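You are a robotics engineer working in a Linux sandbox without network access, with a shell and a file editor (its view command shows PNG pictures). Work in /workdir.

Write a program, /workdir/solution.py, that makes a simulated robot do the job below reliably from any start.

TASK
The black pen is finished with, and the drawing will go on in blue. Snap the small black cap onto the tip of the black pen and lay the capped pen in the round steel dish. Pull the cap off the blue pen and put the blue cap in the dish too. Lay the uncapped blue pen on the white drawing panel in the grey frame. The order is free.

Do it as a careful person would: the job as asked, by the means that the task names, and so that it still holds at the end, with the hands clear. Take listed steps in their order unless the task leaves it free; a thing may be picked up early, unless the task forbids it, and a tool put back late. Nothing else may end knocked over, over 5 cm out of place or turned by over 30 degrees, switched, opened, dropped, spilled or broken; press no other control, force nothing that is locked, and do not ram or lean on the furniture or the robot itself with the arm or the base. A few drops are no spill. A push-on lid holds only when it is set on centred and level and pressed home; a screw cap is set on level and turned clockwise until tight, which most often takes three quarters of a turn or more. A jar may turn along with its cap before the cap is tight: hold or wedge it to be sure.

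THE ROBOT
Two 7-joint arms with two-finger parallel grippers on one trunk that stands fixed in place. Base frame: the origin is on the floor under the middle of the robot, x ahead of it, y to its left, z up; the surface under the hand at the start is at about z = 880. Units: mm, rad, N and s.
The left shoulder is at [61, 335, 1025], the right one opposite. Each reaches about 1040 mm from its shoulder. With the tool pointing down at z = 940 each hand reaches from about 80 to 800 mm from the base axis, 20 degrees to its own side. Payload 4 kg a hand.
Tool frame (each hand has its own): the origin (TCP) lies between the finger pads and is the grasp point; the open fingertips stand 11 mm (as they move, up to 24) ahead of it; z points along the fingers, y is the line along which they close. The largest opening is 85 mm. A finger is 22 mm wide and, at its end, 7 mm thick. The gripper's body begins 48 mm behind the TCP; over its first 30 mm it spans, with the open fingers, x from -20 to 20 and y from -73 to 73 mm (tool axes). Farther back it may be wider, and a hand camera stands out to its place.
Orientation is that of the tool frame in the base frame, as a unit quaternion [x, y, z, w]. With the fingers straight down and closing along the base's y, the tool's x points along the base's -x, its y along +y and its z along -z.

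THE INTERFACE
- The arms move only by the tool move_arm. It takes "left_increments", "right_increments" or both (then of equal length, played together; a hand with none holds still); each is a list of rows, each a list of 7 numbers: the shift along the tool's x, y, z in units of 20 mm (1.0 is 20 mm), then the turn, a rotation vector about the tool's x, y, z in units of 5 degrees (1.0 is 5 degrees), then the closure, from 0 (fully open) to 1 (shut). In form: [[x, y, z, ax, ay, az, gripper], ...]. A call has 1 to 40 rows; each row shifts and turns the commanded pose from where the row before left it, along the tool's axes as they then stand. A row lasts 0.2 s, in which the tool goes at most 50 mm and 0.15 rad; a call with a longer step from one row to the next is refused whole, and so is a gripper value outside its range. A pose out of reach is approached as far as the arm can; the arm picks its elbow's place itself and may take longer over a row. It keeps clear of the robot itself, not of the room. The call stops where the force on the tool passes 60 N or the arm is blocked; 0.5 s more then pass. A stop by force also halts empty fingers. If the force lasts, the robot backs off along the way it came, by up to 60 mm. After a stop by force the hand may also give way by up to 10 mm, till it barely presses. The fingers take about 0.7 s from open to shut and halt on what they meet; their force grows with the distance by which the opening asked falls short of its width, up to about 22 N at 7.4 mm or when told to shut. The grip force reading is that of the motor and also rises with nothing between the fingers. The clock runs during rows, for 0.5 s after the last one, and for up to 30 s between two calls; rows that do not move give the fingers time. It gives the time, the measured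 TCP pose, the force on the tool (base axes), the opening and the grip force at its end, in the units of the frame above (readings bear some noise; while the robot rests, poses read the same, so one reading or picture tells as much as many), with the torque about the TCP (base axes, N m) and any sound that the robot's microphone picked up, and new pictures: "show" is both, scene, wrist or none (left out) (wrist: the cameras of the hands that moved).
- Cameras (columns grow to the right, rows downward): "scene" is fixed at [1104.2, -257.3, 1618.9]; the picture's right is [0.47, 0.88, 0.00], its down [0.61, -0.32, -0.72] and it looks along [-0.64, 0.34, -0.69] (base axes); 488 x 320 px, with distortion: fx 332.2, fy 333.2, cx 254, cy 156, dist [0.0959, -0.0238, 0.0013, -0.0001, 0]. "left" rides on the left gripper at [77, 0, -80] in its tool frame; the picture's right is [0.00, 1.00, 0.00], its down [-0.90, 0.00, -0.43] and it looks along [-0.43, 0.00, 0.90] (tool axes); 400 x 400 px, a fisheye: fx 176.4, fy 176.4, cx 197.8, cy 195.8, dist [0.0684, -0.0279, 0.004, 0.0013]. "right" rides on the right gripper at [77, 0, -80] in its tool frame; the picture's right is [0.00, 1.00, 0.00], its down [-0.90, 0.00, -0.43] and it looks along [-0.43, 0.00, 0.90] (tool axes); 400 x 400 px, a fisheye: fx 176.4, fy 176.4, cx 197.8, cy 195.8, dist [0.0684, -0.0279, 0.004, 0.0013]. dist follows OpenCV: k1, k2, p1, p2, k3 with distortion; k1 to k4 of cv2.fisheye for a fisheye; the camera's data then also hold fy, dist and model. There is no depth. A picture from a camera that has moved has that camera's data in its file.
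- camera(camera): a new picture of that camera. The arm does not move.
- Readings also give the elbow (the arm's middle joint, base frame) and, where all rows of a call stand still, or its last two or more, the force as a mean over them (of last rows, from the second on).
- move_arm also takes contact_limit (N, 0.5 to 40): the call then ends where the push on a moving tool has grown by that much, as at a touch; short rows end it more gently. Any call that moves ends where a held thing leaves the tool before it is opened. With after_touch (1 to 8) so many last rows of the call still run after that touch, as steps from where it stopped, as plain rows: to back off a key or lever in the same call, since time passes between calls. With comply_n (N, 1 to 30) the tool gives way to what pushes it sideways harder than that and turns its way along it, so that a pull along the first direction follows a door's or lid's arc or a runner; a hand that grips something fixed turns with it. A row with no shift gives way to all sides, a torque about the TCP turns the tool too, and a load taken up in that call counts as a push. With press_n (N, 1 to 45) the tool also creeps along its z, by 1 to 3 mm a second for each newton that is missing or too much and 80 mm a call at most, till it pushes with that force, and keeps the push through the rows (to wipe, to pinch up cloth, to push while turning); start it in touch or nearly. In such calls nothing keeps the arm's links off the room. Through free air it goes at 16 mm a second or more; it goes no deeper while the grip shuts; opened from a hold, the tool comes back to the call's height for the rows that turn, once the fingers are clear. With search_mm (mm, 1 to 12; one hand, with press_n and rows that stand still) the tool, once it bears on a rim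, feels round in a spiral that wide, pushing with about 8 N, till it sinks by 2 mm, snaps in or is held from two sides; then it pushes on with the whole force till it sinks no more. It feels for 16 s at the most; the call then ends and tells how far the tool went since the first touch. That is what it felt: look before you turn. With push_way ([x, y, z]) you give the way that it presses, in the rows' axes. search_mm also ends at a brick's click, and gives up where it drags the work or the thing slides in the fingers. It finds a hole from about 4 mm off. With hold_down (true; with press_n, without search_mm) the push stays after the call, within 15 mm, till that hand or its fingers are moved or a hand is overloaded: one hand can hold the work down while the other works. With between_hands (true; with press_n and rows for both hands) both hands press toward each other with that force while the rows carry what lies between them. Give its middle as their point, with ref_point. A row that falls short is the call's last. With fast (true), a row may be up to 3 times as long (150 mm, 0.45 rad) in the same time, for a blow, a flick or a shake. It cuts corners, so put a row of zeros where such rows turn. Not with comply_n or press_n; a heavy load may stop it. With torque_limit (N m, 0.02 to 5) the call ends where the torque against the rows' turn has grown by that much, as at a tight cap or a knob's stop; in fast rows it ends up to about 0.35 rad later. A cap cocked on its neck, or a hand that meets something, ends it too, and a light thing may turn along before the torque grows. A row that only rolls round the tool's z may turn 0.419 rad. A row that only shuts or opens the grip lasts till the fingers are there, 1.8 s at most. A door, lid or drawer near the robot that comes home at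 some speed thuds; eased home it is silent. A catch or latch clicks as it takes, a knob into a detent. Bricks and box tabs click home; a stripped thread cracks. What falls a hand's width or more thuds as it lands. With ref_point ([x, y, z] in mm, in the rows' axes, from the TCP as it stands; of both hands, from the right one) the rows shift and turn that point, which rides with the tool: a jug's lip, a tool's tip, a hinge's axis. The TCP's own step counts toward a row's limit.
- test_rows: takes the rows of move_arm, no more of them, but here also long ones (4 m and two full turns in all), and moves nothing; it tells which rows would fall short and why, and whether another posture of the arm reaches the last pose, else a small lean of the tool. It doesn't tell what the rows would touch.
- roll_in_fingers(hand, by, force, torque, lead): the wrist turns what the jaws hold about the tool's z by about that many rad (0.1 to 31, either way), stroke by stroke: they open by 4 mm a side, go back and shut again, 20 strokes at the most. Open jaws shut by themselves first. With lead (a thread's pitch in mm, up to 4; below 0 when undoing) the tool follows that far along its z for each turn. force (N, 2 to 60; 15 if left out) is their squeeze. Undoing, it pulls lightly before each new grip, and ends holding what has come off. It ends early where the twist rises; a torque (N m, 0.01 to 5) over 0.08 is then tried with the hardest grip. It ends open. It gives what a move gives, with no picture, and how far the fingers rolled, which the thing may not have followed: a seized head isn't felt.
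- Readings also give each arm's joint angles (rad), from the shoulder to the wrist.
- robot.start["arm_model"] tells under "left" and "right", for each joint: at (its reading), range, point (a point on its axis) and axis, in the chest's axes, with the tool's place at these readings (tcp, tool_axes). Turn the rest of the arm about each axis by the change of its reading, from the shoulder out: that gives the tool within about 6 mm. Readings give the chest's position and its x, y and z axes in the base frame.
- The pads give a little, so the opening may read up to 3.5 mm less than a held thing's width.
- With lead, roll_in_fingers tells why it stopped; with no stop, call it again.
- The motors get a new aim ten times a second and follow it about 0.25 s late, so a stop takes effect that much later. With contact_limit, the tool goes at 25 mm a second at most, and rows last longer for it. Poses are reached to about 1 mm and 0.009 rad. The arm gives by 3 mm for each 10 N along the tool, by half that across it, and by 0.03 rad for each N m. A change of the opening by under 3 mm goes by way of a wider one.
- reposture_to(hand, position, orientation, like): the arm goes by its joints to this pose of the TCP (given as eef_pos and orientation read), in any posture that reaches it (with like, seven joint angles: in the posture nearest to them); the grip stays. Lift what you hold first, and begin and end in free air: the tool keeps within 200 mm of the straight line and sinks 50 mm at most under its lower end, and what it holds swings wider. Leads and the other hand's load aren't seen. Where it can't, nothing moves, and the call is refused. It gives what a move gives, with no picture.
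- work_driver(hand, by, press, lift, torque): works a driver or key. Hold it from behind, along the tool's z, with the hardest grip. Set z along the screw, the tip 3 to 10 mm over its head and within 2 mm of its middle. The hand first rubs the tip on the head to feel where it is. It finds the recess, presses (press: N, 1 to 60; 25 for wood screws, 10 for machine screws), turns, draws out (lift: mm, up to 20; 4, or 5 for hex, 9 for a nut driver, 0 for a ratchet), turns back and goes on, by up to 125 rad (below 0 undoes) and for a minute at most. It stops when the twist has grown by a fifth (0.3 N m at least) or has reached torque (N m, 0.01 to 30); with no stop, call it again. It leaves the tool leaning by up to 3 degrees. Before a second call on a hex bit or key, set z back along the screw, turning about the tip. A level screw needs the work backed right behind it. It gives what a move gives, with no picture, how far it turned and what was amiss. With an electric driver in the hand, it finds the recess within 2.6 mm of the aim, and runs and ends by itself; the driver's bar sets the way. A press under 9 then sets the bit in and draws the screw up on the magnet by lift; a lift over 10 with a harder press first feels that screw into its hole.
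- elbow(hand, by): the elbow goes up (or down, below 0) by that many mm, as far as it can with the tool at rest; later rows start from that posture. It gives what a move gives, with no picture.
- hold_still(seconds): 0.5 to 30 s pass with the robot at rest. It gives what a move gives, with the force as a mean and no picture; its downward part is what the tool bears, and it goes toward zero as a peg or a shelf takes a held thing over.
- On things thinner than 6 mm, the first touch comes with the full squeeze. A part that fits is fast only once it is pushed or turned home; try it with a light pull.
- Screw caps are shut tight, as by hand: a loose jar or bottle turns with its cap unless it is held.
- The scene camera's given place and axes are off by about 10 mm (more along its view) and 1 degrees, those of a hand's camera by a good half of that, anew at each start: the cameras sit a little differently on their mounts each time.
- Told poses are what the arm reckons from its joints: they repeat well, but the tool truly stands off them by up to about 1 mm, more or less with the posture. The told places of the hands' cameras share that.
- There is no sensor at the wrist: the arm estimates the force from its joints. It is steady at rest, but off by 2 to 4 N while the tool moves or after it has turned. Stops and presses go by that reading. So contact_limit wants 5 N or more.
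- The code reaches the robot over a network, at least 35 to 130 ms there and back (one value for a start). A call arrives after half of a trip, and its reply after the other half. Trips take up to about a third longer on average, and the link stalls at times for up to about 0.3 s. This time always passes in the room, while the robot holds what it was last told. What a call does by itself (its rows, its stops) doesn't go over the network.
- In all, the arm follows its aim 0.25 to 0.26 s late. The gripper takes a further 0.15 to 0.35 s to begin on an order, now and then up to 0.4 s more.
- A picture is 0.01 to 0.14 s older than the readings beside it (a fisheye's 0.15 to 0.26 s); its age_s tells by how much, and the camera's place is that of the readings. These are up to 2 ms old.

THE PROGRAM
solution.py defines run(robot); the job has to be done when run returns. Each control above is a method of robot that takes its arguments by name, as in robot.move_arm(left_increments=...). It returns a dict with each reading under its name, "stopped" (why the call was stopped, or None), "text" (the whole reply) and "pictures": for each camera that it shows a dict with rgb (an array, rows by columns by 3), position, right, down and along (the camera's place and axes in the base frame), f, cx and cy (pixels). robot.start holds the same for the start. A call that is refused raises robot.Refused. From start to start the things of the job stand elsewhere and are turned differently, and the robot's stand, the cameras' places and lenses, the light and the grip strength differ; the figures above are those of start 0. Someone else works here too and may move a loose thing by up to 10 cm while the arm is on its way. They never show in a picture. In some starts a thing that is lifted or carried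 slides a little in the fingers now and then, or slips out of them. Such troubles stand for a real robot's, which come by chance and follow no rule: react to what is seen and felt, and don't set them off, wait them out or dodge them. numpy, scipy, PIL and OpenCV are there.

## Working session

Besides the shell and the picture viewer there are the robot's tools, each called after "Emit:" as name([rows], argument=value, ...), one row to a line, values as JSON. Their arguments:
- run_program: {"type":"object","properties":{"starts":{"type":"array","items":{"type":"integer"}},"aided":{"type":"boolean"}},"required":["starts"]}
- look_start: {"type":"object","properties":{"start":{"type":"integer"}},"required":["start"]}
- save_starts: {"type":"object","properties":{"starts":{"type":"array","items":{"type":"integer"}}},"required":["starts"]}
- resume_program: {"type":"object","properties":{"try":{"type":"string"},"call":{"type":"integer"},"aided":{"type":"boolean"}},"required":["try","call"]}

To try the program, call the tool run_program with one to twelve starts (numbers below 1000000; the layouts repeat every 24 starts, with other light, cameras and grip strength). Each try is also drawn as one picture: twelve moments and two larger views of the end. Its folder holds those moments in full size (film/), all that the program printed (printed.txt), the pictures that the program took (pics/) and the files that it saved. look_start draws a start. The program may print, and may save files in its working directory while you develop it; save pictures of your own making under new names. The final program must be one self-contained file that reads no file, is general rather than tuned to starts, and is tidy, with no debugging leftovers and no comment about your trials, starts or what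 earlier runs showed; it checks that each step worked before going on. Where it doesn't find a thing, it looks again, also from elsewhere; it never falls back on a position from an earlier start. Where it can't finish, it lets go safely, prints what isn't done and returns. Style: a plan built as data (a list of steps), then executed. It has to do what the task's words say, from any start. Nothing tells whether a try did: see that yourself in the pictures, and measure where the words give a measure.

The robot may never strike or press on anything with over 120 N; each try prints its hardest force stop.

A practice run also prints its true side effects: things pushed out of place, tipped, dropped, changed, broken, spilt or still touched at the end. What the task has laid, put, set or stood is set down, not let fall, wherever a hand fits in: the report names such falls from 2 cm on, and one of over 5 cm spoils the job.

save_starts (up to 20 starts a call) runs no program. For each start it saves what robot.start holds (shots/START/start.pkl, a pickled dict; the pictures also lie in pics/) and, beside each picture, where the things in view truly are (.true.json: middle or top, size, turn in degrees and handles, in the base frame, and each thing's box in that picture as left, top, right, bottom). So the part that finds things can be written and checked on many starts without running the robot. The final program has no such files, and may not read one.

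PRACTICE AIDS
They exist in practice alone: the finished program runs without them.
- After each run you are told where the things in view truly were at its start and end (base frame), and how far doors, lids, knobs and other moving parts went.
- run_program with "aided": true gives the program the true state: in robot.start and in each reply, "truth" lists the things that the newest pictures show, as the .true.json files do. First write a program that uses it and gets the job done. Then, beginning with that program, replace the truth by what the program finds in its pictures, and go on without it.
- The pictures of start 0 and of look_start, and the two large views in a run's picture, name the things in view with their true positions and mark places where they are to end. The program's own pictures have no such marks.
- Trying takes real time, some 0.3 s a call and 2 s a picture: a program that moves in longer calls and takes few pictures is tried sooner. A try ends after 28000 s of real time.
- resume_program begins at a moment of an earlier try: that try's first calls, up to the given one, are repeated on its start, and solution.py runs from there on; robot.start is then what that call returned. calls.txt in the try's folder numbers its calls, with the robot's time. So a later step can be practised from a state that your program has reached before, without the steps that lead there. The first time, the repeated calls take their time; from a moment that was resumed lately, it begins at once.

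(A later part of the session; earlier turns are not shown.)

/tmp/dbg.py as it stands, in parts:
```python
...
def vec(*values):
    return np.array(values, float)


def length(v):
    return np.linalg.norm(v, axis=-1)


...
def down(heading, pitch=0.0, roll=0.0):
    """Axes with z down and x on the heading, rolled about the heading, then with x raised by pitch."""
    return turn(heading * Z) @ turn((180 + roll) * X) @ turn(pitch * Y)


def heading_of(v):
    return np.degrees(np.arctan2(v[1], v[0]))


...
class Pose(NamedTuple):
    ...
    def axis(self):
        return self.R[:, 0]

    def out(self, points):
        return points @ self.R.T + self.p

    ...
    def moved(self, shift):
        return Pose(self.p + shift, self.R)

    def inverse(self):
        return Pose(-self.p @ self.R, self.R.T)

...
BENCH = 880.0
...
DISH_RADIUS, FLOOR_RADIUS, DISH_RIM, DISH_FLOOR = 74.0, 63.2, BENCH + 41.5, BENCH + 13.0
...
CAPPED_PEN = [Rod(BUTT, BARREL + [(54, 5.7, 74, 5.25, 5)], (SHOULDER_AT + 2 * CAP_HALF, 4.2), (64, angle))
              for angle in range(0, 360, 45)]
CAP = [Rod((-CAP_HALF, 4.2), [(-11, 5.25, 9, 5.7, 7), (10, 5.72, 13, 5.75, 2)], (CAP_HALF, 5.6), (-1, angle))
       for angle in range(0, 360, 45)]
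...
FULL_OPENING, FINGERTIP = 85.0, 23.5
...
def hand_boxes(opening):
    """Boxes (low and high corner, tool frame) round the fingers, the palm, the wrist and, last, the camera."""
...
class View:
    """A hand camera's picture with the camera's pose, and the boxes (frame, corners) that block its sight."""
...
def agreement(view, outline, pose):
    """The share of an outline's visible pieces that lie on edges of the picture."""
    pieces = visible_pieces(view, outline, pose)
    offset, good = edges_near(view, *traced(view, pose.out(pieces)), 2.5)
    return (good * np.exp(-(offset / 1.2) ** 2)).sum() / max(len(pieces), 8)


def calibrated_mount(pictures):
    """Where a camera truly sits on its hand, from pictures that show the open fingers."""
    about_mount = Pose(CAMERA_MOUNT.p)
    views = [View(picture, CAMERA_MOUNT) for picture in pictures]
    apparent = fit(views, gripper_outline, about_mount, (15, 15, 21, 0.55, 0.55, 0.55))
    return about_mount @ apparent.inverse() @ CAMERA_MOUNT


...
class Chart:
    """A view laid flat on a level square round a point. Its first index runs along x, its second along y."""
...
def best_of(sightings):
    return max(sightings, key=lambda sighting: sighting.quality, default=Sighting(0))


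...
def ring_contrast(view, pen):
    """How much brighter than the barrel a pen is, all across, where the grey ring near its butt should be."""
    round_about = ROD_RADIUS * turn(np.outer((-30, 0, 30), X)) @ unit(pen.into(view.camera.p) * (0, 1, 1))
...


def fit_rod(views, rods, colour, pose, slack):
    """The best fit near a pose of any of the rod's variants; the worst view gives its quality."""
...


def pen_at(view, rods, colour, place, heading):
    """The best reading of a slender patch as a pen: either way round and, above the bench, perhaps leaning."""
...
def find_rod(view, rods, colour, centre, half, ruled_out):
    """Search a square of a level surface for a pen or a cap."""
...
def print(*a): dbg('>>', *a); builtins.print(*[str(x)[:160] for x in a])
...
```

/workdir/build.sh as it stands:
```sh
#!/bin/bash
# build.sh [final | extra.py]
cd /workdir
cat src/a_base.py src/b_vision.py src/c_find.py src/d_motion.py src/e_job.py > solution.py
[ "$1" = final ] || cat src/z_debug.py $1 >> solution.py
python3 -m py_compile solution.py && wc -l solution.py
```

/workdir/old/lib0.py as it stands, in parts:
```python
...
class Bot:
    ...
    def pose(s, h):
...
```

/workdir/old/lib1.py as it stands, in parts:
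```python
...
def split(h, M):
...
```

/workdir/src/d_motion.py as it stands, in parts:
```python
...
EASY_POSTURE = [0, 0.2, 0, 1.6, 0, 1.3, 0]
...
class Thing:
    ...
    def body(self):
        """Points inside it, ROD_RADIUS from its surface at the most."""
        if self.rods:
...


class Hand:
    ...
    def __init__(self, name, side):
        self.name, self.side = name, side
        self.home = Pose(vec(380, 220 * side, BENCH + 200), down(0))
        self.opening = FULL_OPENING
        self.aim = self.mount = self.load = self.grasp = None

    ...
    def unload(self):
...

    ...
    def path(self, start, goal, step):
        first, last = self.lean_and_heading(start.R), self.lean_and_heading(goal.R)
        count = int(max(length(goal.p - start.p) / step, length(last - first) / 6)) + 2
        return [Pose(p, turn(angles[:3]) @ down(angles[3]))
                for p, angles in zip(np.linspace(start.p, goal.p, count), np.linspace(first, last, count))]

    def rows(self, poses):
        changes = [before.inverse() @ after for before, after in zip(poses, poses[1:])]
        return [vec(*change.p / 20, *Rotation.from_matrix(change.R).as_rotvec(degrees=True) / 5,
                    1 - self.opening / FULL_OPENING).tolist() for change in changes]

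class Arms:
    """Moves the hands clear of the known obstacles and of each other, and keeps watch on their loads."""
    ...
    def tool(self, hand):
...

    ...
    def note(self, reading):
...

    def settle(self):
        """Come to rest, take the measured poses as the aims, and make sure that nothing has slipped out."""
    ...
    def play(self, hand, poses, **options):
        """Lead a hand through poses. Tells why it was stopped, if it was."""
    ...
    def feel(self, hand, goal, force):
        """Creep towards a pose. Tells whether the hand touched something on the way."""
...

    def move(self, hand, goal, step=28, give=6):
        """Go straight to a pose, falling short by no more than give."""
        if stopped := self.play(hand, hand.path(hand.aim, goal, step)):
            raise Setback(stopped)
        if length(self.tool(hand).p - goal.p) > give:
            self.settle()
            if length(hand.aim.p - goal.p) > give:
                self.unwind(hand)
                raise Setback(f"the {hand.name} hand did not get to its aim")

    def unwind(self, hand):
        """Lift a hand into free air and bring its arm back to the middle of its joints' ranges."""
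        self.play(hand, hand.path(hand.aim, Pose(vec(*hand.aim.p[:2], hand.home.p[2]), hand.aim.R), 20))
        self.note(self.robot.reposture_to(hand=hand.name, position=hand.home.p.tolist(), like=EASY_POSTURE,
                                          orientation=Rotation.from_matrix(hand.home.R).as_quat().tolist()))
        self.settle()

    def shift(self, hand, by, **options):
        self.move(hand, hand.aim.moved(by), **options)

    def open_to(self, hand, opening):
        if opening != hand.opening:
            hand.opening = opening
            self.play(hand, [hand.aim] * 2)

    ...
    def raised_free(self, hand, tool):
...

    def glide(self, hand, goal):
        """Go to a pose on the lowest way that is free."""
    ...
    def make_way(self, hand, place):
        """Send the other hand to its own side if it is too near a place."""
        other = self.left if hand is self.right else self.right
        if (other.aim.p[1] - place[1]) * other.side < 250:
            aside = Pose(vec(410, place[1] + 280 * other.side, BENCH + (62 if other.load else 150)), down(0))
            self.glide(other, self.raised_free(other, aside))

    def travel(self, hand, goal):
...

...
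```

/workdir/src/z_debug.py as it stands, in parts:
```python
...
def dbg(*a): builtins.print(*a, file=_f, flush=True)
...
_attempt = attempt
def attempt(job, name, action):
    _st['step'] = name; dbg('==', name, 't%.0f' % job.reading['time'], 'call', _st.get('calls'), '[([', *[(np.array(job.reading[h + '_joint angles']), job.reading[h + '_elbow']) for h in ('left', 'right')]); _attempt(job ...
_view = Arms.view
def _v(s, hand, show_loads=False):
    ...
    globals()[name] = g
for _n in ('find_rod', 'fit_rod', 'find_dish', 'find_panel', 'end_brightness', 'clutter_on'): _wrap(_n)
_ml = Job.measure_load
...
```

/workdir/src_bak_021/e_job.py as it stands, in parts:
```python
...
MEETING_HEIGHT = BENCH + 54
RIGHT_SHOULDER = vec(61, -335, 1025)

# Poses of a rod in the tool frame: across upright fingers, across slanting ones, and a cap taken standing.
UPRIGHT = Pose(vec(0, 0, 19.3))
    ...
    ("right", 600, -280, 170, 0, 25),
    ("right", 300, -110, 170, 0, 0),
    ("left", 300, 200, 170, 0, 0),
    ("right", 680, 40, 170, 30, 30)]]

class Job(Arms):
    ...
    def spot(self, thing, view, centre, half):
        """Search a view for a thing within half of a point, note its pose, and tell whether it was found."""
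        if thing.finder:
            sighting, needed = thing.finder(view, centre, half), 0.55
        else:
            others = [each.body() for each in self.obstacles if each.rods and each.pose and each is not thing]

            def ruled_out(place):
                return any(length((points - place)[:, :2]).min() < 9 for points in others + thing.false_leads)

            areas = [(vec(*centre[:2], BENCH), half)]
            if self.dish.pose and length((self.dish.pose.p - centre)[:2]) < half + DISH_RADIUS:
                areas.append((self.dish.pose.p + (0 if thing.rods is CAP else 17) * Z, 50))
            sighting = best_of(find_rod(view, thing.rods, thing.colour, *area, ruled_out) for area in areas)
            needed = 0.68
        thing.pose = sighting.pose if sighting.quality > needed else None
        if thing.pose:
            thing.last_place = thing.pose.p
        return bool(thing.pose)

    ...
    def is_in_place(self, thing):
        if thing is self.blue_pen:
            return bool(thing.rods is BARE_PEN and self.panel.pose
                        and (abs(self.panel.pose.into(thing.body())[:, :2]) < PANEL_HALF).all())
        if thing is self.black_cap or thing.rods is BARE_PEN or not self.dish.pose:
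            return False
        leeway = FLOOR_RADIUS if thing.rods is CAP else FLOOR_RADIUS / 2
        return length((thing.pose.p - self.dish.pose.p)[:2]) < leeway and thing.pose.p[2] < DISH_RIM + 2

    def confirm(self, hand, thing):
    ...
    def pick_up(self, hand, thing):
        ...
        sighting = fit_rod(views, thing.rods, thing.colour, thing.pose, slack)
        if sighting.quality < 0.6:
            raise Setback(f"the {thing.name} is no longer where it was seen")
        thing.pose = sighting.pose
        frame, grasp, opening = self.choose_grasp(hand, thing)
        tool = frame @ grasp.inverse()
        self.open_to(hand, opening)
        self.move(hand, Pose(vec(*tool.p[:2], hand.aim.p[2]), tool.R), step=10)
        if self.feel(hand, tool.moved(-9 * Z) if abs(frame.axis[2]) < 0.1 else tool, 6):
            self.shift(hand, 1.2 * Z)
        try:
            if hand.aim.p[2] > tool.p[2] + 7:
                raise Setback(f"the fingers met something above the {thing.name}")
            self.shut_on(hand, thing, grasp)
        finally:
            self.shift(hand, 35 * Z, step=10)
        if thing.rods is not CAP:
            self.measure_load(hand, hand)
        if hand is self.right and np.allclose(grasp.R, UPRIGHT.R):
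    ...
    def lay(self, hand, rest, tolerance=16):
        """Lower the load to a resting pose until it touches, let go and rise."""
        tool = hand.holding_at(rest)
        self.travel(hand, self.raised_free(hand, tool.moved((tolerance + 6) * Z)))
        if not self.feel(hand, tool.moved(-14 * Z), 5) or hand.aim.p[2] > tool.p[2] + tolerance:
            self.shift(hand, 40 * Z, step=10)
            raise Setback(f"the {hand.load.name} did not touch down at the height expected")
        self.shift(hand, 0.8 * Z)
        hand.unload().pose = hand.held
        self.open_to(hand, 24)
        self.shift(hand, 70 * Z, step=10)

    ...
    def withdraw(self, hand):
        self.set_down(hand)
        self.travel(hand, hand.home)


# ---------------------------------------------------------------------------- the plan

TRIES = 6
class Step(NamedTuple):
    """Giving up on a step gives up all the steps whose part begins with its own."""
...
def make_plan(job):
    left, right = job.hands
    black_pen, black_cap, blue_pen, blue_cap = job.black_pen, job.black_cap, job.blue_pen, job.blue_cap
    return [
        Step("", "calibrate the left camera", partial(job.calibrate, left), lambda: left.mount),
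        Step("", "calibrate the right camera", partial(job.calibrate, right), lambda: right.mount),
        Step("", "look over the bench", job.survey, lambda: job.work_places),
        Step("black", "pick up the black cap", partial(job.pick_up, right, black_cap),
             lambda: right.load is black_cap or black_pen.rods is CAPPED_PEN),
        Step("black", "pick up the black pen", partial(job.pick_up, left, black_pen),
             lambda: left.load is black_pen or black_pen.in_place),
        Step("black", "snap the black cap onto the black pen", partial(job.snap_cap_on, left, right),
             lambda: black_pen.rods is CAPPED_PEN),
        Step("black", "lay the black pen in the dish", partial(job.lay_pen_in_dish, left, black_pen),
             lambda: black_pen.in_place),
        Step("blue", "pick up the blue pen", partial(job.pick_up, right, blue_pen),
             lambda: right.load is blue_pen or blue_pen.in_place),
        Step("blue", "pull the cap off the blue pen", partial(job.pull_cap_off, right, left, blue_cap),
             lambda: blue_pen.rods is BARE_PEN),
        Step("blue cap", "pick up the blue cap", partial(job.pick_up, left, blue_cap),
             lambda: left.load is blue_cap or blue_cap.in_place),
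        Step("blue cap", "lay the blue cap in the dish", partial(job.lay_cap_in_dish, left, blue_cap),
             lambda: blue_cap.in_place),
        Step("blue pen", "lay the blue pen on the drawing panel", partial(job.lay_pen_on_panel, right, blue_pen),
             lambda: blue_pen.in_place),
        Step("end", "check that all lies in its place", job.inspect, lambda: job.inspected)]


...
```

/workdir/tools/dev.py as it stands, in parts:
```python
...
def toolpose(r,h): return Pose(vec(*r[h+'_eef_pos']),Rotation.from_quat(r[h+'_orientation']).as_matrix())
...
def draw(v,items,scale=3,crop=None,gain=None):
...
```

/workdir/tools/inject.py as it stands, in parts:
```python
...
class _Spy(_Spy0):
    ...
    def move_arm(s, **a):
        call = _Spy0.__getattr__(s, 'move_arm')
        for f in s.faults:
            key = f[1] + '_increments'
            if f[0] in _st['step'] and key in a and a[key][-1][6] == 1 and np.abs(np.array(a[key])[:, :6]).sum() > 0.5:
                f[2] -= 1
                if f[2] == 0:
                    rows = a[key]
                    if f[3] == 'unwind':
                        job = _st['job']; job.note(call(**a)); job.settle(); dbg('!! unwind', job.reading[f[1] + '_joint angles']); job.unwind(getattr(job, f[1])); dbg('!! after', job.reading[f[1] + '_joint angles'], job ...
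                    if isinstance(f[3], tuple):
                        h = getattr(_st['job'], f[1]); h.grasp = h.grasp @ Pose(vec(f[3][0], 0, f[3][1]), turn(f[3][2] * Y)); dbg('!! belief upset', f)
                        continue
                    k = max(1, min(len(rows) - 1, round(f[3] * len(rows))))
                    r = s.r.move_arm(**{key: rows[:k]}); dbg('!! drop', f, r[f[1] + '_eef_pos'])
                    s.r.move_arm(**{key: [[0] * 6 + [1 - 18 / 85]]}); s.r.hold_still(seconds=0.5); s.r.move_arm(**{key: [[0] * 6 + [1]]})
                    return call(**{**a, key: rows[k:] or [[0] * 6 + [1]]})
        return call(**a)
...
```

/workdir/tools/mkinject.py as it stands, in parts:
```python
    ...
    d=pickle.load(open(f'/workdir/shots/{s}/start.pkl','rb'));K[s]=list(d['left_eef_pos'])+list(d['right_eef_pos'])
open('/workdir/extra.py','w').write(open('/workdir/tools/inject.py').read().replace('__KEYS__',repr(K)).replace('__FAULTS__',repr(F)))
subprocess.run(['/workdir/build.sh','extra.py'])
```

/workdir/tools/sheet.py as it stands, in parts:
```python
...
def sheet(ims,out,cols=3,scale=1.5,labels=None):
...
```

View /workdir/view/a.png

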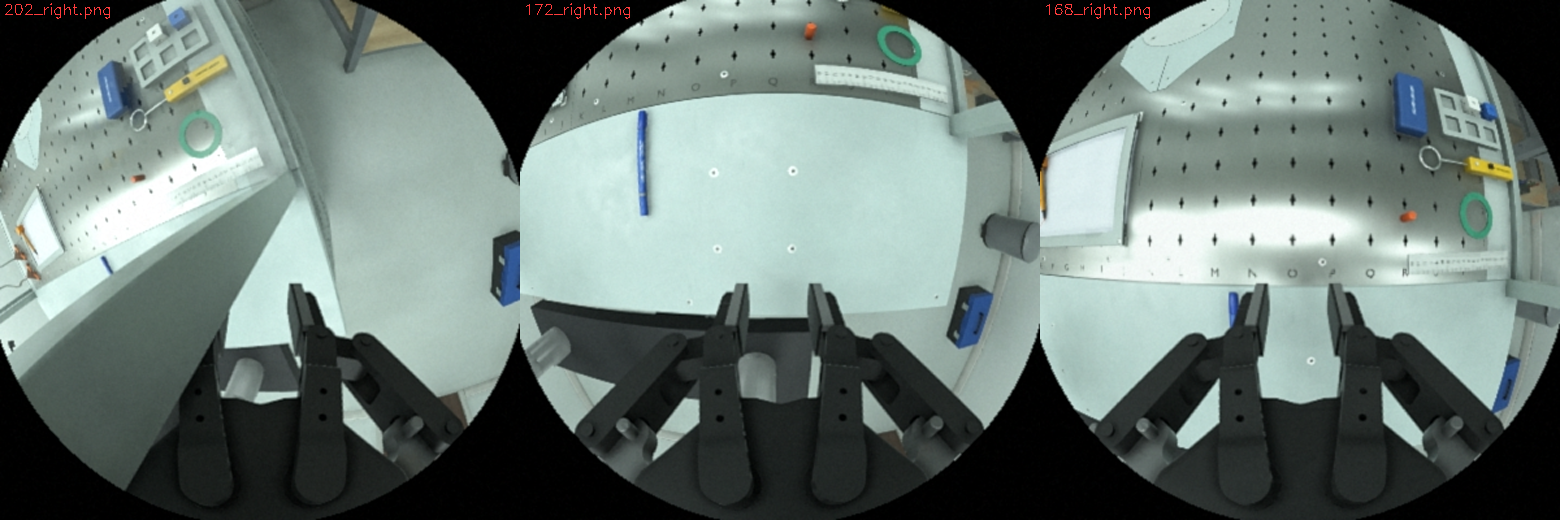

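```bash
cd /workdir && cat >> tools/dev.py <<'E'
import json
from PIL import Image
def _pic(f):
    j=json.load(open(f[:-3]+'json'));j['rgb']=np.array(Image.open(f).convert('RGB'));j.setdefault('f',j.get('fx'));return j
def _campose(j): return Pose(vec(*j['position']),np.array([j['right'],j['down'],j['along']]).T)
def picviews(run,width=26):
    d=pickle.load(open('/workdir/shots/0/start.pkl','rb'));out={}
    for h in ('left','right'):
        told=toolpose(d,h).inverse()@_campose(d['pictures'][h])
        fs=sorted(glob.glob(f'/workdir/runs/{run}/pics/*_{h}.png'))
        m=calibrated_mount([_pic(f) for f in fs[:2]])
        for f in fs[1:]:
            j=_pic(f);t=_campose(j)@told.inverse();v=View(j,t@m,[(t,hand_boxes(width)[:-1])]);v.tool=t;v.cam=h
            out[int(f.split('/')[-1][:3])]=v
    return dict(sorted(out.items()))
def ps(p): return 'None' if p is None else '%s h%.1f t%.1f'%(p.p,heading_of(p.axis),np.degrees(np.arcsin(np.clip(p.axis[2],-1,1))))
E
cat > /tmp/t3.py <<'E'
exec(open('/workdir/tools/dev.py').read())
V=picviews('022_start127');ims=[]
T=Pose(vec(368,406,915.5),down(-91,-12.5))
for i in (106,111,116,121,126,131,135,140):
    v=V[i]
    s=fit_rod([v],CAPPED_PEN,'black',T,(3,3,3,.1,2,2));e=fit_rod([v],CAPPED_PEN,'black',Pose(vec(365,402,916),down(-90,-13)),(14, 14, 3, 0.1, 3, 10))
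    f=find_rod(v,CAPPED_PEN,'black',vec(365,390,DISH_FLOOR+17),50,lambda p:False)
    g=find_rod(v,CAPPED_PEN,'black',vec(365,400,BENCH),120,lambda p:False)
    print(i,'true %.2f agree %.2f ring %.2f'%(s.quality,agreement(v,CAPPED_PEN[0].outline,s.pose),ring_contrast(v,s.pose)),ps(s.pose),'| exp %.2f'%e.quality,ps(e.pose),'\n      find %.2f'%f.quality,ps(f.pose),'| bench %.2f'%g.quality,ps(g.pose))
    if len(ims)<4: ims.append(draw(v,[(CAPPED_PEN[0].outline,s.pose)],5,(70,170) if i!=116 else (70,170)))
sheet(ims,'/workdir/view/a.png',4,1,['']*4)
for i in (150,155,159,163,168,172):
    v=V[i];g=find_rod(v,CAPPED_PEN,'black',vec(*v.camera.p[:2],BENCH),1.1*(v.camera.p[2]-BENCH),lambda p:False);print(i,'%.2f'%g.quality,ps(g.pose))
E
python3 /tmp/t3.py
```

```text
106 true 0.86 agree 0.82 ring 0.32 [368.24 406.32 915.24] h-90.6 t-12.4 | exp 0.83 [368.09 404.51 916.43] h-90.9 t-13.0 
      find 0.73 [368.18 394.24 924.81] h-90.6 t-14.2 | bench 0.51 [367.93 389.81 886.25] h89.5 t0.4
111 true 0.85 agree 0.82 ring 0.27 [368.27 407.25 915.37] h-90.6 t-12.2 | exp 0.81 [368.16 403.19 916.84] h-90.8 t-13.8 
      find 0.53 [368.26 384.88 922.44] h89.4 t14.5 | bench 0.43 [367.55 390.18 886.7 ] h89.6 t0.3
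116 true 0.97 agree 0.94 ring 0.74 [368.06 407.03 913.68] h-90.6 t-13.6 | exp 0.98 [368.1  406.5  915.26] h-90.6 t-15.1 
      find 0.94 [367.99 407.1  912.71] h-90.7 t-13.7 | bench 0.59 [367.3  405.72 884.94] h-90.5 t-0.4
121 true 0.87 agree 0.87 ring 0.17 [368.37 406.76 915.26] h-90.6 t-12.5 | exp 0.85 [368.37 406.65 915.89] h-90.5 t-12.1 
      find 0.51 [368.33 386.48 921.29] h89.4 t14.0 | bench 0.46 [367.86 389.97 886.56] h89.6 t0.5
126 true 0.96 agree 0.93 ring 0.64 [367.97 406.86 913.71] h-90.6 t-13.5 | exp 0.96 [368.03 406.34 915.23] h-90.7 t-15.0 
      find 0.94 [367.9  406.92 912.76] h-90.7 t-13.6 | bench 0.54 [366.7  373.34 880.01] h89.9 t0.6
131 true 0.91 agree 0.88 ring 0.62 [367.95 407.4  914.25] h-90.6 t-13.7 | exp 0.92 [368.37 407.29 915.96] h-91.0 t-15.1 
      find 0.92 [367.36 407.31 912.8 ] h-91.1 t-14.3 | bench 0.53 [360.71 398.23 885.02] h92.5 t0.5
135 true 0.81 agree 0.76 ring 0.61 [368.5  407.67 915.03] h-90.4 t-12.3 | exp 0.80 [368.85 407.5  916.15] h-90.2 t-11.7 
      find 0.70 [370.22 402.2  920.24] h-91.0 t-13.2 | bench 0.51 [358.95 402.22 882.86] h-87.0 t1.1
140 true 0.89 agree 0.88 ring 0.19 [368.   407.38 915.72] h-90.7 t-11.7 | exp 0.89 [368.01 406.91 916.56] h-90.7 t-11.3 
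      find 0.73 [368.06 397.4  921.  ] h-90.9 t-13.6 | bench 0.58 [367.41 417.   886.99] h-90.7 t1.2
150 0.32 [376.04 327.61 885.19] h38.1 t1.2
155 0.08 [252.22  21.8  886.46] h90.1 t-0.0
159 0.55 [639.37 130.35 885.55] h-90.3 t-0.0
163 0.42 [765.24 214.75 887.  ] h-164.6 t-0.1
168 0.65 [ 690.12 -641.5   885.23] h180.0 t0.1
172 0.68 [ 673.21 -640.74  886.21] h-179.9 t0.4
```

View /workdir/view/a.png

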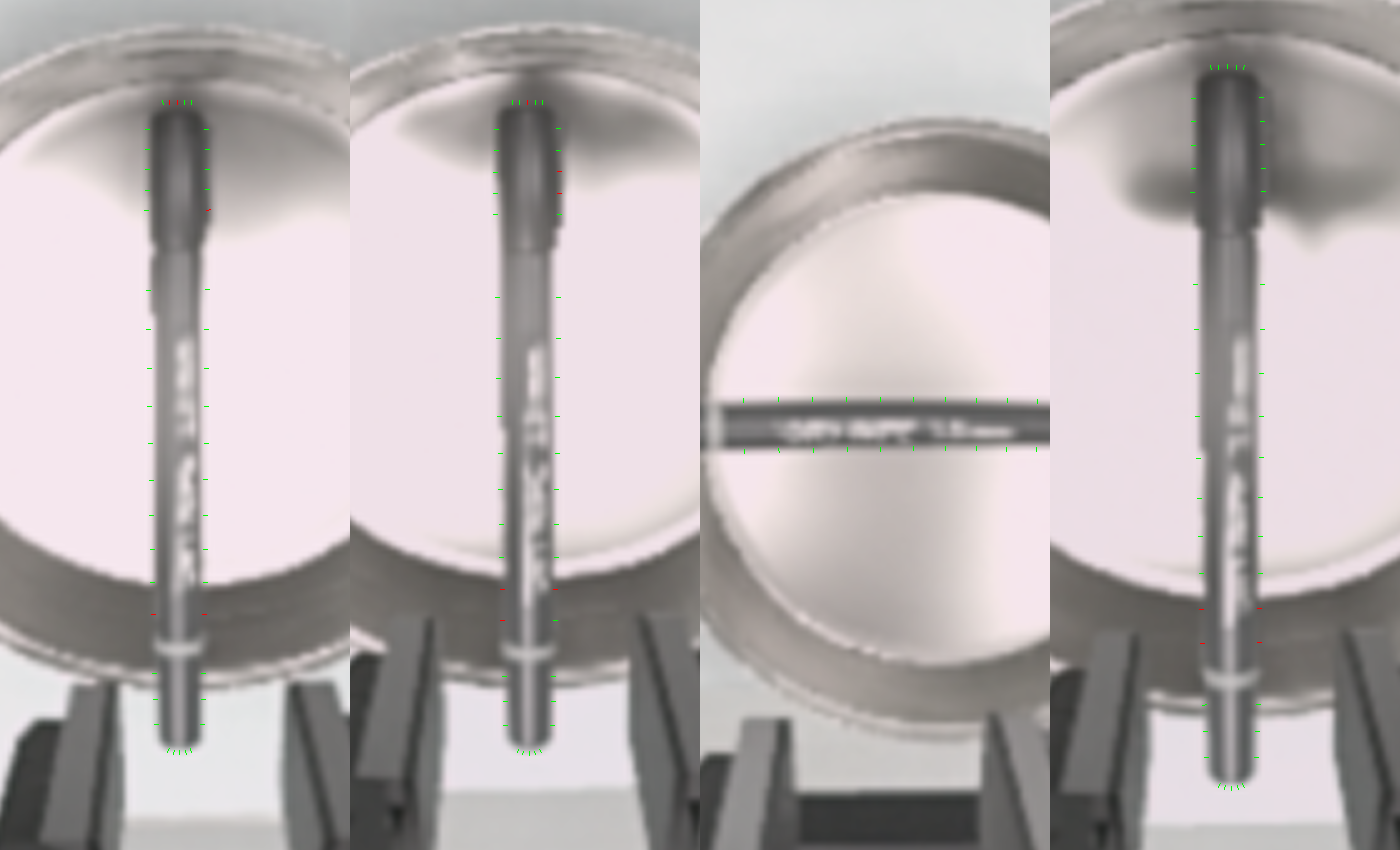

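```bash
cd /workdir && cat > /tmp/t4.py <<'E'
exec(open('/workdir/tools/dev.py').read())
d=pickle.load(open('/workdir/shots/0/start.pkl','rb'))
for run in sorted(glob.glob('/workdir/runs/022_*')):
    o=[]
    for f in sorted(glob.glob(run+'/pics/*_left.json')+glob.glob(run+'/pics/*_right.json'))[2:]:
        h='left' if 'left' in f else 'right';j=json.load(open(f));t=_campose(j)@(toolpose(d,h).inverse()@_campose(d['pictures'][h])).inverse()
        n=int(f.split('/')[-1][:3])
        if n>85 and 972<t.p[2]<1025: o.append('%d%s:%.0f'%(n,h[0],t.p[2]-70))
    print(run[-8:],*o[:7])
print(d['arm_model']['right'])
E
python3 /tmp/t4.py; grep -h -B0 "TOUCH" runs/01[45]*/out.txt | wc -l
```

```text
start120 107l:934 156l:918 173r:914 176l:939 179l:923 183r:911
start121 121l:934 171l:918 190r:912 195l:939 198l:923 202r:911
start122 116l:934 166l:921 184r:913 188l:940 191l:926 196r:910
start123 107l:935 157l:922 174r:916 177l:940 180l:927 183r:913
start124 111l:934 160l:919 179r:912 183l:939 186l:924 191r:910
start125 109l:934 159l:920 178r:913 183l:940 186l:924 190r:910
start126 147l:931 196l:915 214r:913 219l:937 222l:920 226r:909
start127 106l:943 111l:929 121l:916 260l:919 276r:912 279l:925 283r:910
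start128 108l:932 157l:919 175r:914 178l:939 182l:924 185r:910
start129 108l:934 157l:919 176r:912 181l:939 184l:924 188r:911
start130 107l:934 156l:920 173r:913 176l:941 179l:924 183r:910
start131 124l:932 177l:919 202l:940 205l:925 208r:907
{'at': [0.09128, 0.33563, -0.58311, 1.298, 0.18256, 1.5605, 2.49058], 'range': [[-3.05433, 3.05433], [-2.19911, 2.19911], [-3.05433, 3.05433], [0.03491, 2.53073], [-3.05433, 3.05433], [-2.04204, 2.04204], [-3.05433, 3.05433]], 'point': [[60.0, -330.0, -128.4], [60.5, -335.4, 0.0], [130.1, -335.4, 198.6], [195.3, -324.1, 398.4], [357.4, -192.9, 397.4], [441.6, -128.6, 396.3], [441.5, -128.5, 228.9]], 'axis': [[0.0, 0.0, 1.0], [-0.0912, 0.9958, 0.0], [-0.328, -0.03, -0.9442], [-0.5939, 0.7838, 0.1814], [-0.7958, -0.6054, 0.0104], [-0.6055, 0.7959, -0.0001], [0.0, 0.0002, 1.0]], 'slides': [False, False, False, False, False, False, False], 'tcp': [441.5, -128.5, 86.8], 'tool_axes': [[-1.0, 0.0007, 0.0], [0.0007, 1.0, -0.0002], [0.0, -0.0002, -1.0]]}
179
```

View /workdir/runs/022_start131/film.png

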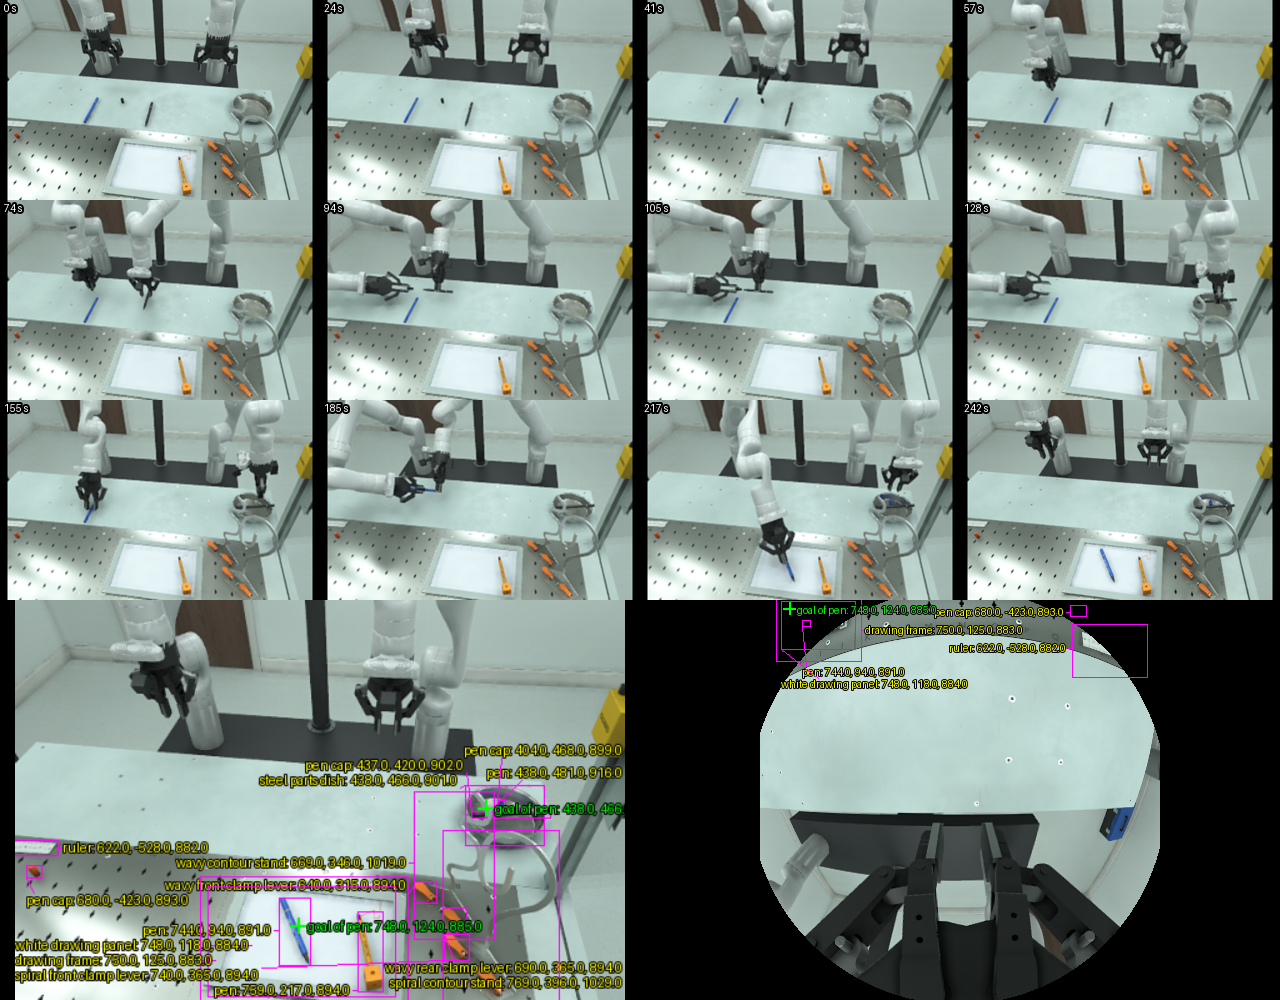

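```bash
cd /workdir && cat > /tmp/t5.py <<'E'
exec(open('/workdir/tools/dev.py').read())
def fk(m,q):
    pts=np.array(m['point']+[m['tcp']],float);ax=np.array(m['axis'],float);R=np.array(m['tool_axes']).T
    for i in range(7):
        T=Rotation.from_rotvec(ax[i]*(q[i]-m['at'][i])).as_matrix()
        pts[i+1:]=(pts[i+1:]-pts[i])@T.T+pts[i];ax[i+1:]=ax[i+1:]@T.T;R=T@R
    return pts+(0,0,1024.8),R
d=pickle.load(open('/workdir/shots/0/start.pkl','rb'))
for h,q0,q1 in (('left',[2.304,-0.482,1.466,1.595,0.48,1.597,2.304],[0.227,0.075,-0.112,1.672,0.01,1.398,-0.342]),('left',[2.161,-0.581,1.452,1.494,0.581,1.696,2.494],[0.227,0.075,-0.112,1.672,0.01,1.398,-0.342]),('left',[-0.937,0.333,-1.606,1.393,0.339,1.749,2.532],[0.227,0.075,-0.112,1.672,0.01,1.398,-0.342]),('right',[2.286,-0.552,1.243,1.401,0.55,1.883,2.234],[0.227,0.075,-0.112,1.672,0.01,1.398,-0.342])):
    print(h,*[fk(d['arm_model'][h],q)[0][-1].round() for q in np.linspace(q0,q1,7)])
E
python3 /tmp/t5.py; python3 - <<'E'
import json,glob
seen={}
for f in glob.glob('/workdir/shots/*/pics/*.true.json'):
    T=json.load(open(f)); T=T if isinstance(T,list) else list(T.values())[0]
    p=[t for t in T if isinstance(t,dict) and t.get('name')=='drawing frame']
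    if not p: continue
    for t in T:
        if 'centre' in t: seen.setdefault(t['name'],([round(a-b) for a,b in zip(t['centre'],[p[0]['centre'][0]-300,p[0]['centre'][1]-206,0])],t.get('size'),t.get('yaw')))
for k,v in seen.items(): print(k,v)
E
```

```text
left [ 401.  226. 1103.] [ 386.  239. 1143.] [ 370.  240. 1165.] [ 362.  232. 1166.] [ 364.  223. 1147.] [ 371.  219. 1116.] [ 380.  220. 1080.]
left [ 441.  318. 1115.] [ 412.  318. 1165.] [ 386.  302. 1192.] [ 371.  276. 1192.] [ 369.  250. 1168.] [ 374.  231. 1127.] [ 380.  220. 1080.]
left [ 379.  261. 1173.] [ 381.  246. 1143.] [ 381.  234. 1119.] [ 380.  227. 1101.] [ 379.  223. 1089.] [ 379.  220. 1083.] [ 380.  220. 1080.]
right [ 388. -247. 1177.] [ 363. -256. 1208.] [ 344. -248. 1218.] [ 339. -232. 1206.] [ 347. -219. 1175.] [ 363. -214. 1130.] [ 380. -219. 1080.]Traceback (most recent call last):
  File "<stdin>", line 5, in <module>
TypeError: 'float' object is not iterable
```

```bash
cd /workdir && python3 - <<'E'
import glob,numpy as np,json
np.set_printoptions(precision=2,suppress=True,linewidth=200)
for f in sorted(glob.glob('runs/01[45]*/joints.txt')+glob.glob('runs/02[01]*/joints.txt')):
    R=[eval(l) for l in open(f)]
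    L=np.array([r[2][2] for r in R]);Q=np.array([r[3][2] for r in R])
    print(f[5:17],'L j1',L[0,0],L[:,0].min(),L[:,0].max(),'j2',L[:,1].min(),'R j1',Q[0,0],Q[:,0].min(),Q[:,0].max(),'j2',Q[:,1].min())
f=glob.glob('/workdir/shots/0/pics/*.true.json')[0];print(open(f).read()[:300])
E
```

```text
020_start1/j L j1 -0.152 -2.51 1.028 j2 -1.005 R j1 0.024 -1.672 0.675 j2 -0.038
020_start12/ L j1 0.394 0.066 1.588 j2 -0.028 R j1 -0.41 -0.677 0.724 j2 0.063
020_start21/ L j1 0.005 -0.216 1.04 j2 -0.016 R j1 -0.796 -0.901 1.293 j2 0.012
020_start23/ L j1 0.003 0.003 1.283 j2 -0.183 R j1 -0.291 -0.909 0.899 j2 0.059
020_start6/j L j1 0.363 0.141 1.285 j2 -0.026 R j1 -0.241 -0.667 0.829 j2 0.058
020_start9/j L j1 -0.033 -0.246 1.206 j2 -0.014 R j1 -0.475 -0.864 0.792 j2 0.208
021_start1/j L j1 -0.15 -0.15 1.316 j2 -0.34 R j1 0.024 -0.712 1.398 j2 0.059
021_start3/j L j1 -0.284 -0.941 0.899 j2 -0.009 R j1 0.051 -0.552 0.965 j2 0.063
021_start4/j L j1 -0.061 -0.227 1.421 j2 -0.021 R j1 -0.157 -0.785 0.876 j2 0.068
021_start8/j L j1 -0.609 -1.0 0.85 j2 -0.003 R j1 0.559 -0.513 1.26 j2 0.063
021_start9/j L j1 -0.031 -0.262 1.192 j2 -0.014 R j1 -0.475 -0.866 0.838 j2 0.059
{"time_s": 0.0, "things": [{"name": "pen", "centre": [559.0, 99.0, 885.0], "size": [11.0, 11.0, 137.0], "yaw": -90.0, "tilt": 90, "foot_top_z": [877.0, 893.0], "box": [256, 174, 282, 207]}, {"name": "steel parts dish", "centre": [477.0, 511.0, 901.0], "size": [150.0, 146.0, 42.0], "yaw": 174.0, "til
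```

```bash
cd /workdir && cat > /tmp/t6.py <<'E'
exec(open('/workdir/tools/dev.py').read())
V=picviews('022_start127');ims=[]
for i,c in ((172,vec(500,-550,880)),(131,vec(500,500,880))):
    ch=Chart(V[i],c,300,1);im=(np.clip(np.dstack(ch.rgb)*.8,0,1)*255).astype(np.uint8)[::-1,::-1].copy()
    for k in range(0,600,100):
        cv2.line(im,(k,0),(k,600),(255,0,0),1);cv2.line(im,(0,k),(600,k),(255,0,0),1)
        cv2.putText(im,'y%d'%(c[1]+300-k),(k+2,590),0,.4,(255,0,0));cv2.putText(im,'x%d'%(c[0]+300-k),(2,k+12),0,.4,(255,0,0))
    ims.append(im)
sheet(ims,'/workdir/view/a.png',2,1,['']*2)
E
python3 /tmp/t6.py
```

```text
(no output)
```

View /workdir/view/a.png

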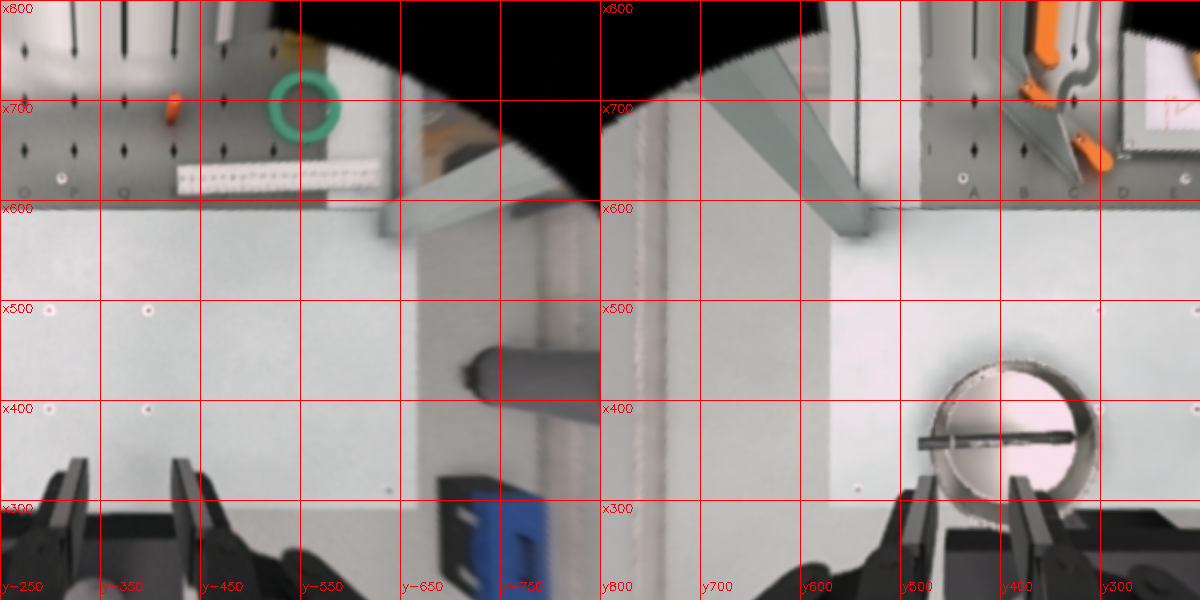

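```bash
cd /workdir && python3 - <<'E'
def sub(p,pairs):
    s=open(p).read()
    for a,b in pairs:
        assert s.count(a)==1,(p,a,s.count(a))
        s=s.replace(a,b)
    open(p,'w').write(s)
s=open('src/d_motion.py').read()
unwind=s[s.index('    def unwind('):s.index('    def shift(')]
sub('src/d_motion.py',[
('''        self.home = Pose(vec(380, 220 * side, BENCH + 200), down(0))
        self.opening = FULL_OPENING
''','''        self.home = Pose(vec(400, 220 * side, BENCH + 210), down(0))
        self.opening, self.cramped = FULL_OPENING, True
'''),
('''                self.unwind(hand)
''','''                hand.cramped = True
'''),
(unwind,'''    def is_at_ease(self, hand):
        return not hand.cramped and abs(self.reading[hand.name + "_joint angles"][0]) < 1.75

    def ease(self, hand):
        """Lead a hand up and home, and there, in free air, bring the arm's joints to the middle of their ranges."""
        self.make_way(hand, hand.home.p)
        for place in (vec(*hand.aim.p[:2], hand.home.p[2]), hand.home.p):
            self.play(hand, hand.path(hand.aim, Pose(place, hand.aim.R), 28))
            self.settle()
        self.note(self.robot.reposture_to(hand=hand.name, position=hand.home.p.tolist(), like=EASY_POSTURE,
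                                          orientation=Rotation.from_matrix(hand.home.R).as_quat().tolist()))
        hand.cramped = bool(self.reading["stopped"])
        self.settle()

'''),
('''    def open_to(self, hand, opening):''','''    def touch_down(self, hand, goal, beyond):
        """Creep down to a pose, or so far beyond, and tell whether the hand touched. An early touch is tried again."""
        for _ in range(2):
            if not self.feel(hand, goal.moved(-beyond * Z), 5.5):
                return False
            self.shift(hand, Z)
            if hand.aim.p[2] < goal.p[2] + 4:
                break
        return True

    def open_to(self, hand, opening):'''),
('''            aside = Pose(vec(410, place[1] + 280 * other.side, BENCH + (62 if other.load else 150)), down(0))
            self.glide(other, self.raised_free(other, aside))
''','''            aside = np.clip(place[1] + 280 * other.side, -580, 580)
            height = BENCH + (62 if other.load else 150)
            self.glide(other, self.raised_free(other, Pose(vec(other.home.p[0], aside, height), other.home.R)))
'''),
])
s=open('src/e_job.py').read()
tail=s[s.index('def attempt('):]
sub('src/e_job.py',[
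('''RIGHT_SHOULDER = vec(61, -335, 1025)
''','''RIGHT_SHOULDER = vec(61, -335, 1025)
WORK_AREA = vec(200, -450), vec(950, 620)
'''),
('''    ("right", 300, -110, 170, 0, 0),
    ("left", 300, 200, 170, 0, 0),
''','''    ("right", 400, -200, 170, 80, 10),
    ("left", 400, 290, 170, -80, 10),
'''),
('''                return any(length((points - place)[:, :2]).min() < 9 for points in others + thing.false_leads)
''','''                return (any(place[:2] != np.clip(place[:2], *WORK_AREA))
                        or any(length((points - place)[:, :2]).min() < 9 for points in others + thing.false_leads))
'''),
('''            sighting = best_of(find_rod(view, thing.rods, thing.colour, *area, ruled_out) for area in areas)
            needed = 0.68
''','''            sightings = [find_rod(view, thing.rods, thing.colour, *area, ruled_out) for area in areas]
            if thing.pose and thing.rods is not CAP:
                sightings.append(pen_at(view, thing.rods, thing.colour, thing.pose.p, heading_of(thing.pose.axis)))
            sighting, needed = best_of(sightings), 0.68
'''),
('''< leeway and thing.pose.p[2] < DISH_RIM + 2
''','''< leeway and thing.body()[:, 2].min() < DISH_RIM - 3
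'''),
('''        if self.feel(hand, tool.moved(-9 * Z) if abs(frame.axis[2]) < 0.1 else tool, 6):
            self.shift(hand, 1.2 * Z)
''','''        self.touch_down(hand, tool, 9 if abs(frame.axis[2]) < 0.1 else 0)
'''),
('''        if not self.feel(hand, tool.moved(-14 * Z), 5) or hand.aim.p[2] > tool.p[2] + tolerance:
''','''        if not self.touch_down(hand, tool, 14) or hand.aim.p[2] > tool.p[2] + tolerance:
'''),
('''        self.shift(hand, 0.8 * Z)
        hand.unload().pose = hand.held
''','''        hand.unload().pose = rest
'''),
('''        self.travel(hand, hand.home)
''','''        self.travel(hand, hand.home)

    def is_withdrawn(self, hand):
        return not hand.load and length(self.tool(hand).p - hand.home.p) < 20
'''),
('''    return [
        Step("", "calibrate the left camera", partial(job.calibrate, left), lambda: left.mount),
        Step("", "calibrate the right camera", partial(job.calibrate, right), lambda: right.mount),
        Step("", "look over the bench", job.survey, lambda: job.work_places),
''','''    return [
        Step("left arm", "ease the left arm", partial(job.ease, left), partial(job.is_at_ease, left)),
        Step("right arm", "ease the right arm", partial(job.ease, right), partial(job.is_at_ease, right)),
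        Step("job", "calibrate the left camera", partial(job.calibrate, left), lambda: left.mount),
        Step("job", "calibrate the right camera", partial(job.calibrate, right), lambda: right.mount),
        Step("job", "look over the bench", job.survey, lambda: job.work_places),
'''),
('''        Step("end", "check that all lies in its place", job.inspect, lambda: job.inspected)]
''','''        Step("job/check", "check that all lies in its place", job.inspect, lambda: job.inspected),
        Step("right hand", "withdraw the right hand", partial(job.withdraw, right), partial(job.is_withdrawn, right)),
        Step("left hand", "withdraw the left hand", partial(job.withdraw, left), partial(job.is_withdrawn, left))]
'''),
(tail,'''def attempt(robot, step):
    try:
        step.action()
    except (Setback, robot.Refused) as setback:
        print(f"{step.name}: {setback}")


def execute(robot, plan):
    """Always take the first step still to do, so that a setback leads back to the steps that it undid."""
    tries, given_up = Counter(), ()
    while step := next((step for step in plan if not step.part.startswith(given_up) and not step.done()), None):
        tries[step.name] += 1
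        if tries[step.name] > TRIES:
            given_up += (step.part,)
        else:
            attempt(robot, step)


def run(robot):
    plan = make_plan(Job(robot))
    execute(robot, plan)
    undone = [step.name for step in plan if not step.done()]
    print("Not done: " + "; ".join(undone) if undone else "The job is done.")
'''),
])
s=open('src/e_job.py').read()
s=s.replace('Step("black"','Step("job/black"').replace('Step("blue cap"','Step("job/blue/cap"').replace('Step("blue pen"','Step("job/blue/pen"').replace('Step("blue"','Step("job/blue"')
open('src/e_job.py','w').write(s)
sub('src/z_debug.py',[('def attempt(job, name, action):\n','def attempt(robot, step):\n    job, name = _st["job"], step.name\n'),('_attempt(job, name, action)','_attempt(robot, step)'),
('_view = Arms.view','''_ji0 = Job.__init__
def _j0(s, r): _st['job'] = s; _ji0(s, r)
Job.__init__ = _j0
_td = Arms.touch_down
def _t(s, hand, goal, beyond):
    n = _st['calls']; r = _td(s, hand, goal, beyond); dbg('    touch_down', r, 'dz %.2f' % (hand.aim.p[2] - goal.p[2]), 'calls', _st['calls'] - n); return r
Arms.touch_down = _t
_view = Arms.view'''),("('find_rod', 'fit_rod',","('find_rod', 'pen_at', 'fit_rod',")])
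sub('tools/inject.py',[("job.unwind(getattr(job, f[1]))","getattr(job, f[1]).cramped = True")])
E
./build.sh; awk 'length>120{print FNR": "length}' src/[a-e]*.py
python3 - <<'E'
import json,glob,numpy as np
for s in range(24):
    T=[t for f in glob.glob(f'/workdir/shots/{s}/pics/*.true.json') for t in json.load(open(f))['things']]
    d=[t for t in T if 'dish' in t['name']][0]['centre'];c=[t for t in T if t['name']=='pen cap' and t['centre'][2]>890 and t['centre'][1]>-200][0]['centre']
    print(s,c[:2],d[:2],'post-dish',c[0]+115-d[0],c[1]+611-d[1],' stand lever-dish',c[0]+190-d[0],c[1]+396-d[1])
E
```

```text
1218 solution.py
0 [500.0, -31.0] [477.0, 511.0] post-dish 138.0 69.0  stand lever-dish 213.0 -146.0
1 [400.0, -31.0] [306.0, 217.0] post-dish 209.0 363.0  stand lever-dish 284.0 148.0
2 [450.0, -81.0] [429.0, 317.0] post-dish 136.0 213.0  stand lever-dish 211.0 -2.0
3 [450.0, -131.0] [476.0, 432.0] post-dish 89.0 48.0  stand lever-dish 164.0 -167.0
4 [500.0, -81.0] [471.0, 226.0] post-dish 144.0 304.0  stand lever-dish 219.0 89.0
5 [450.0, -131.0] [383.0, 177.0] post-dish 182.0 303.0  stand lever-dish 257.0 88.0
6 [450.0, -131.0] [521.0, 116.0] post-dish 44.0 364.0  stand lever-dish 119.0 149.0
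7 [450.0, -81.0] [365.0, 390.0] post-dish 200.0 140.0  stand lever-dish 275.0 -75.0
8 [450.0, -81.0] [387.0, 329.0] post-dish 178.0 201.0  stand lever-dish 253.0 -14.0
9 [500.0, -81.0] [558.0, 267.0] post-dish 57.0 263.0  stand lever-dish 132.0 48.0
10 [450.0, -81.0] [402.0, 426.0] post-dish 163.0 104.0  stand lever-dish 238.0 -111.0
11 [450.0, -81.0] [438.0, 466.0] post-dish 127.0 64.0  stand lever-dish 202.0 -151.0
12 [500.0, -131.0] [547.0, 200.0] post-dish 68.0 280.0  stand lever-dish 143.0 65.0
13 [450.0, -81.0] [487.0, 305.0] post-dish 78.0 225.0  stand lever-dish 153.0 10.0
14 [450.0, -81.0] [399.0, 461.0] post-dish 166.0 69.0  stand lever-dish 241.0 -146.0
15 [450.0, -81.0] [419.0, 283.0] post-dish 146.0 247.0  stand lever-dish 221.0 32.0
16 [500.0, -31.0] [485.0, 350.0] post-dish 130.0 230.0  stand lever-dish 205.0 15.0
17 [500.0, -31.0] [434.0, 432.0] post-dish 181.0 148.0  stand lever-dish 256.0 -67.0
18 [450.0, -81.0] [457.0, 288.0] post-dish 108.0 242.0  stand lever-dish 183.0 27.0
19 [400.0, -31.0] [347.0, 525.0] post-dish 168.0 55.0  stand lever-dish 243.0 -160.0
20 [450.0, -81.0] [443.0, 279.0] post-dish 122.0 251.0  stand lever-dish 197.0 36.0
21 [400.0, -131.0] [438.0, 135.0] post-dish 77.0 345.0  stand lever-dish 152.0 130.0
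22 [450.0, -31.0] [363.0, 441.0] post-dish 202.0 139.0  stand lever-dish 277.0 -76.0
23 [400.0, -81.0] [314.0, 295.0] post-dish 201.0 235.0  stand lever-dish 276.0 20.0
```

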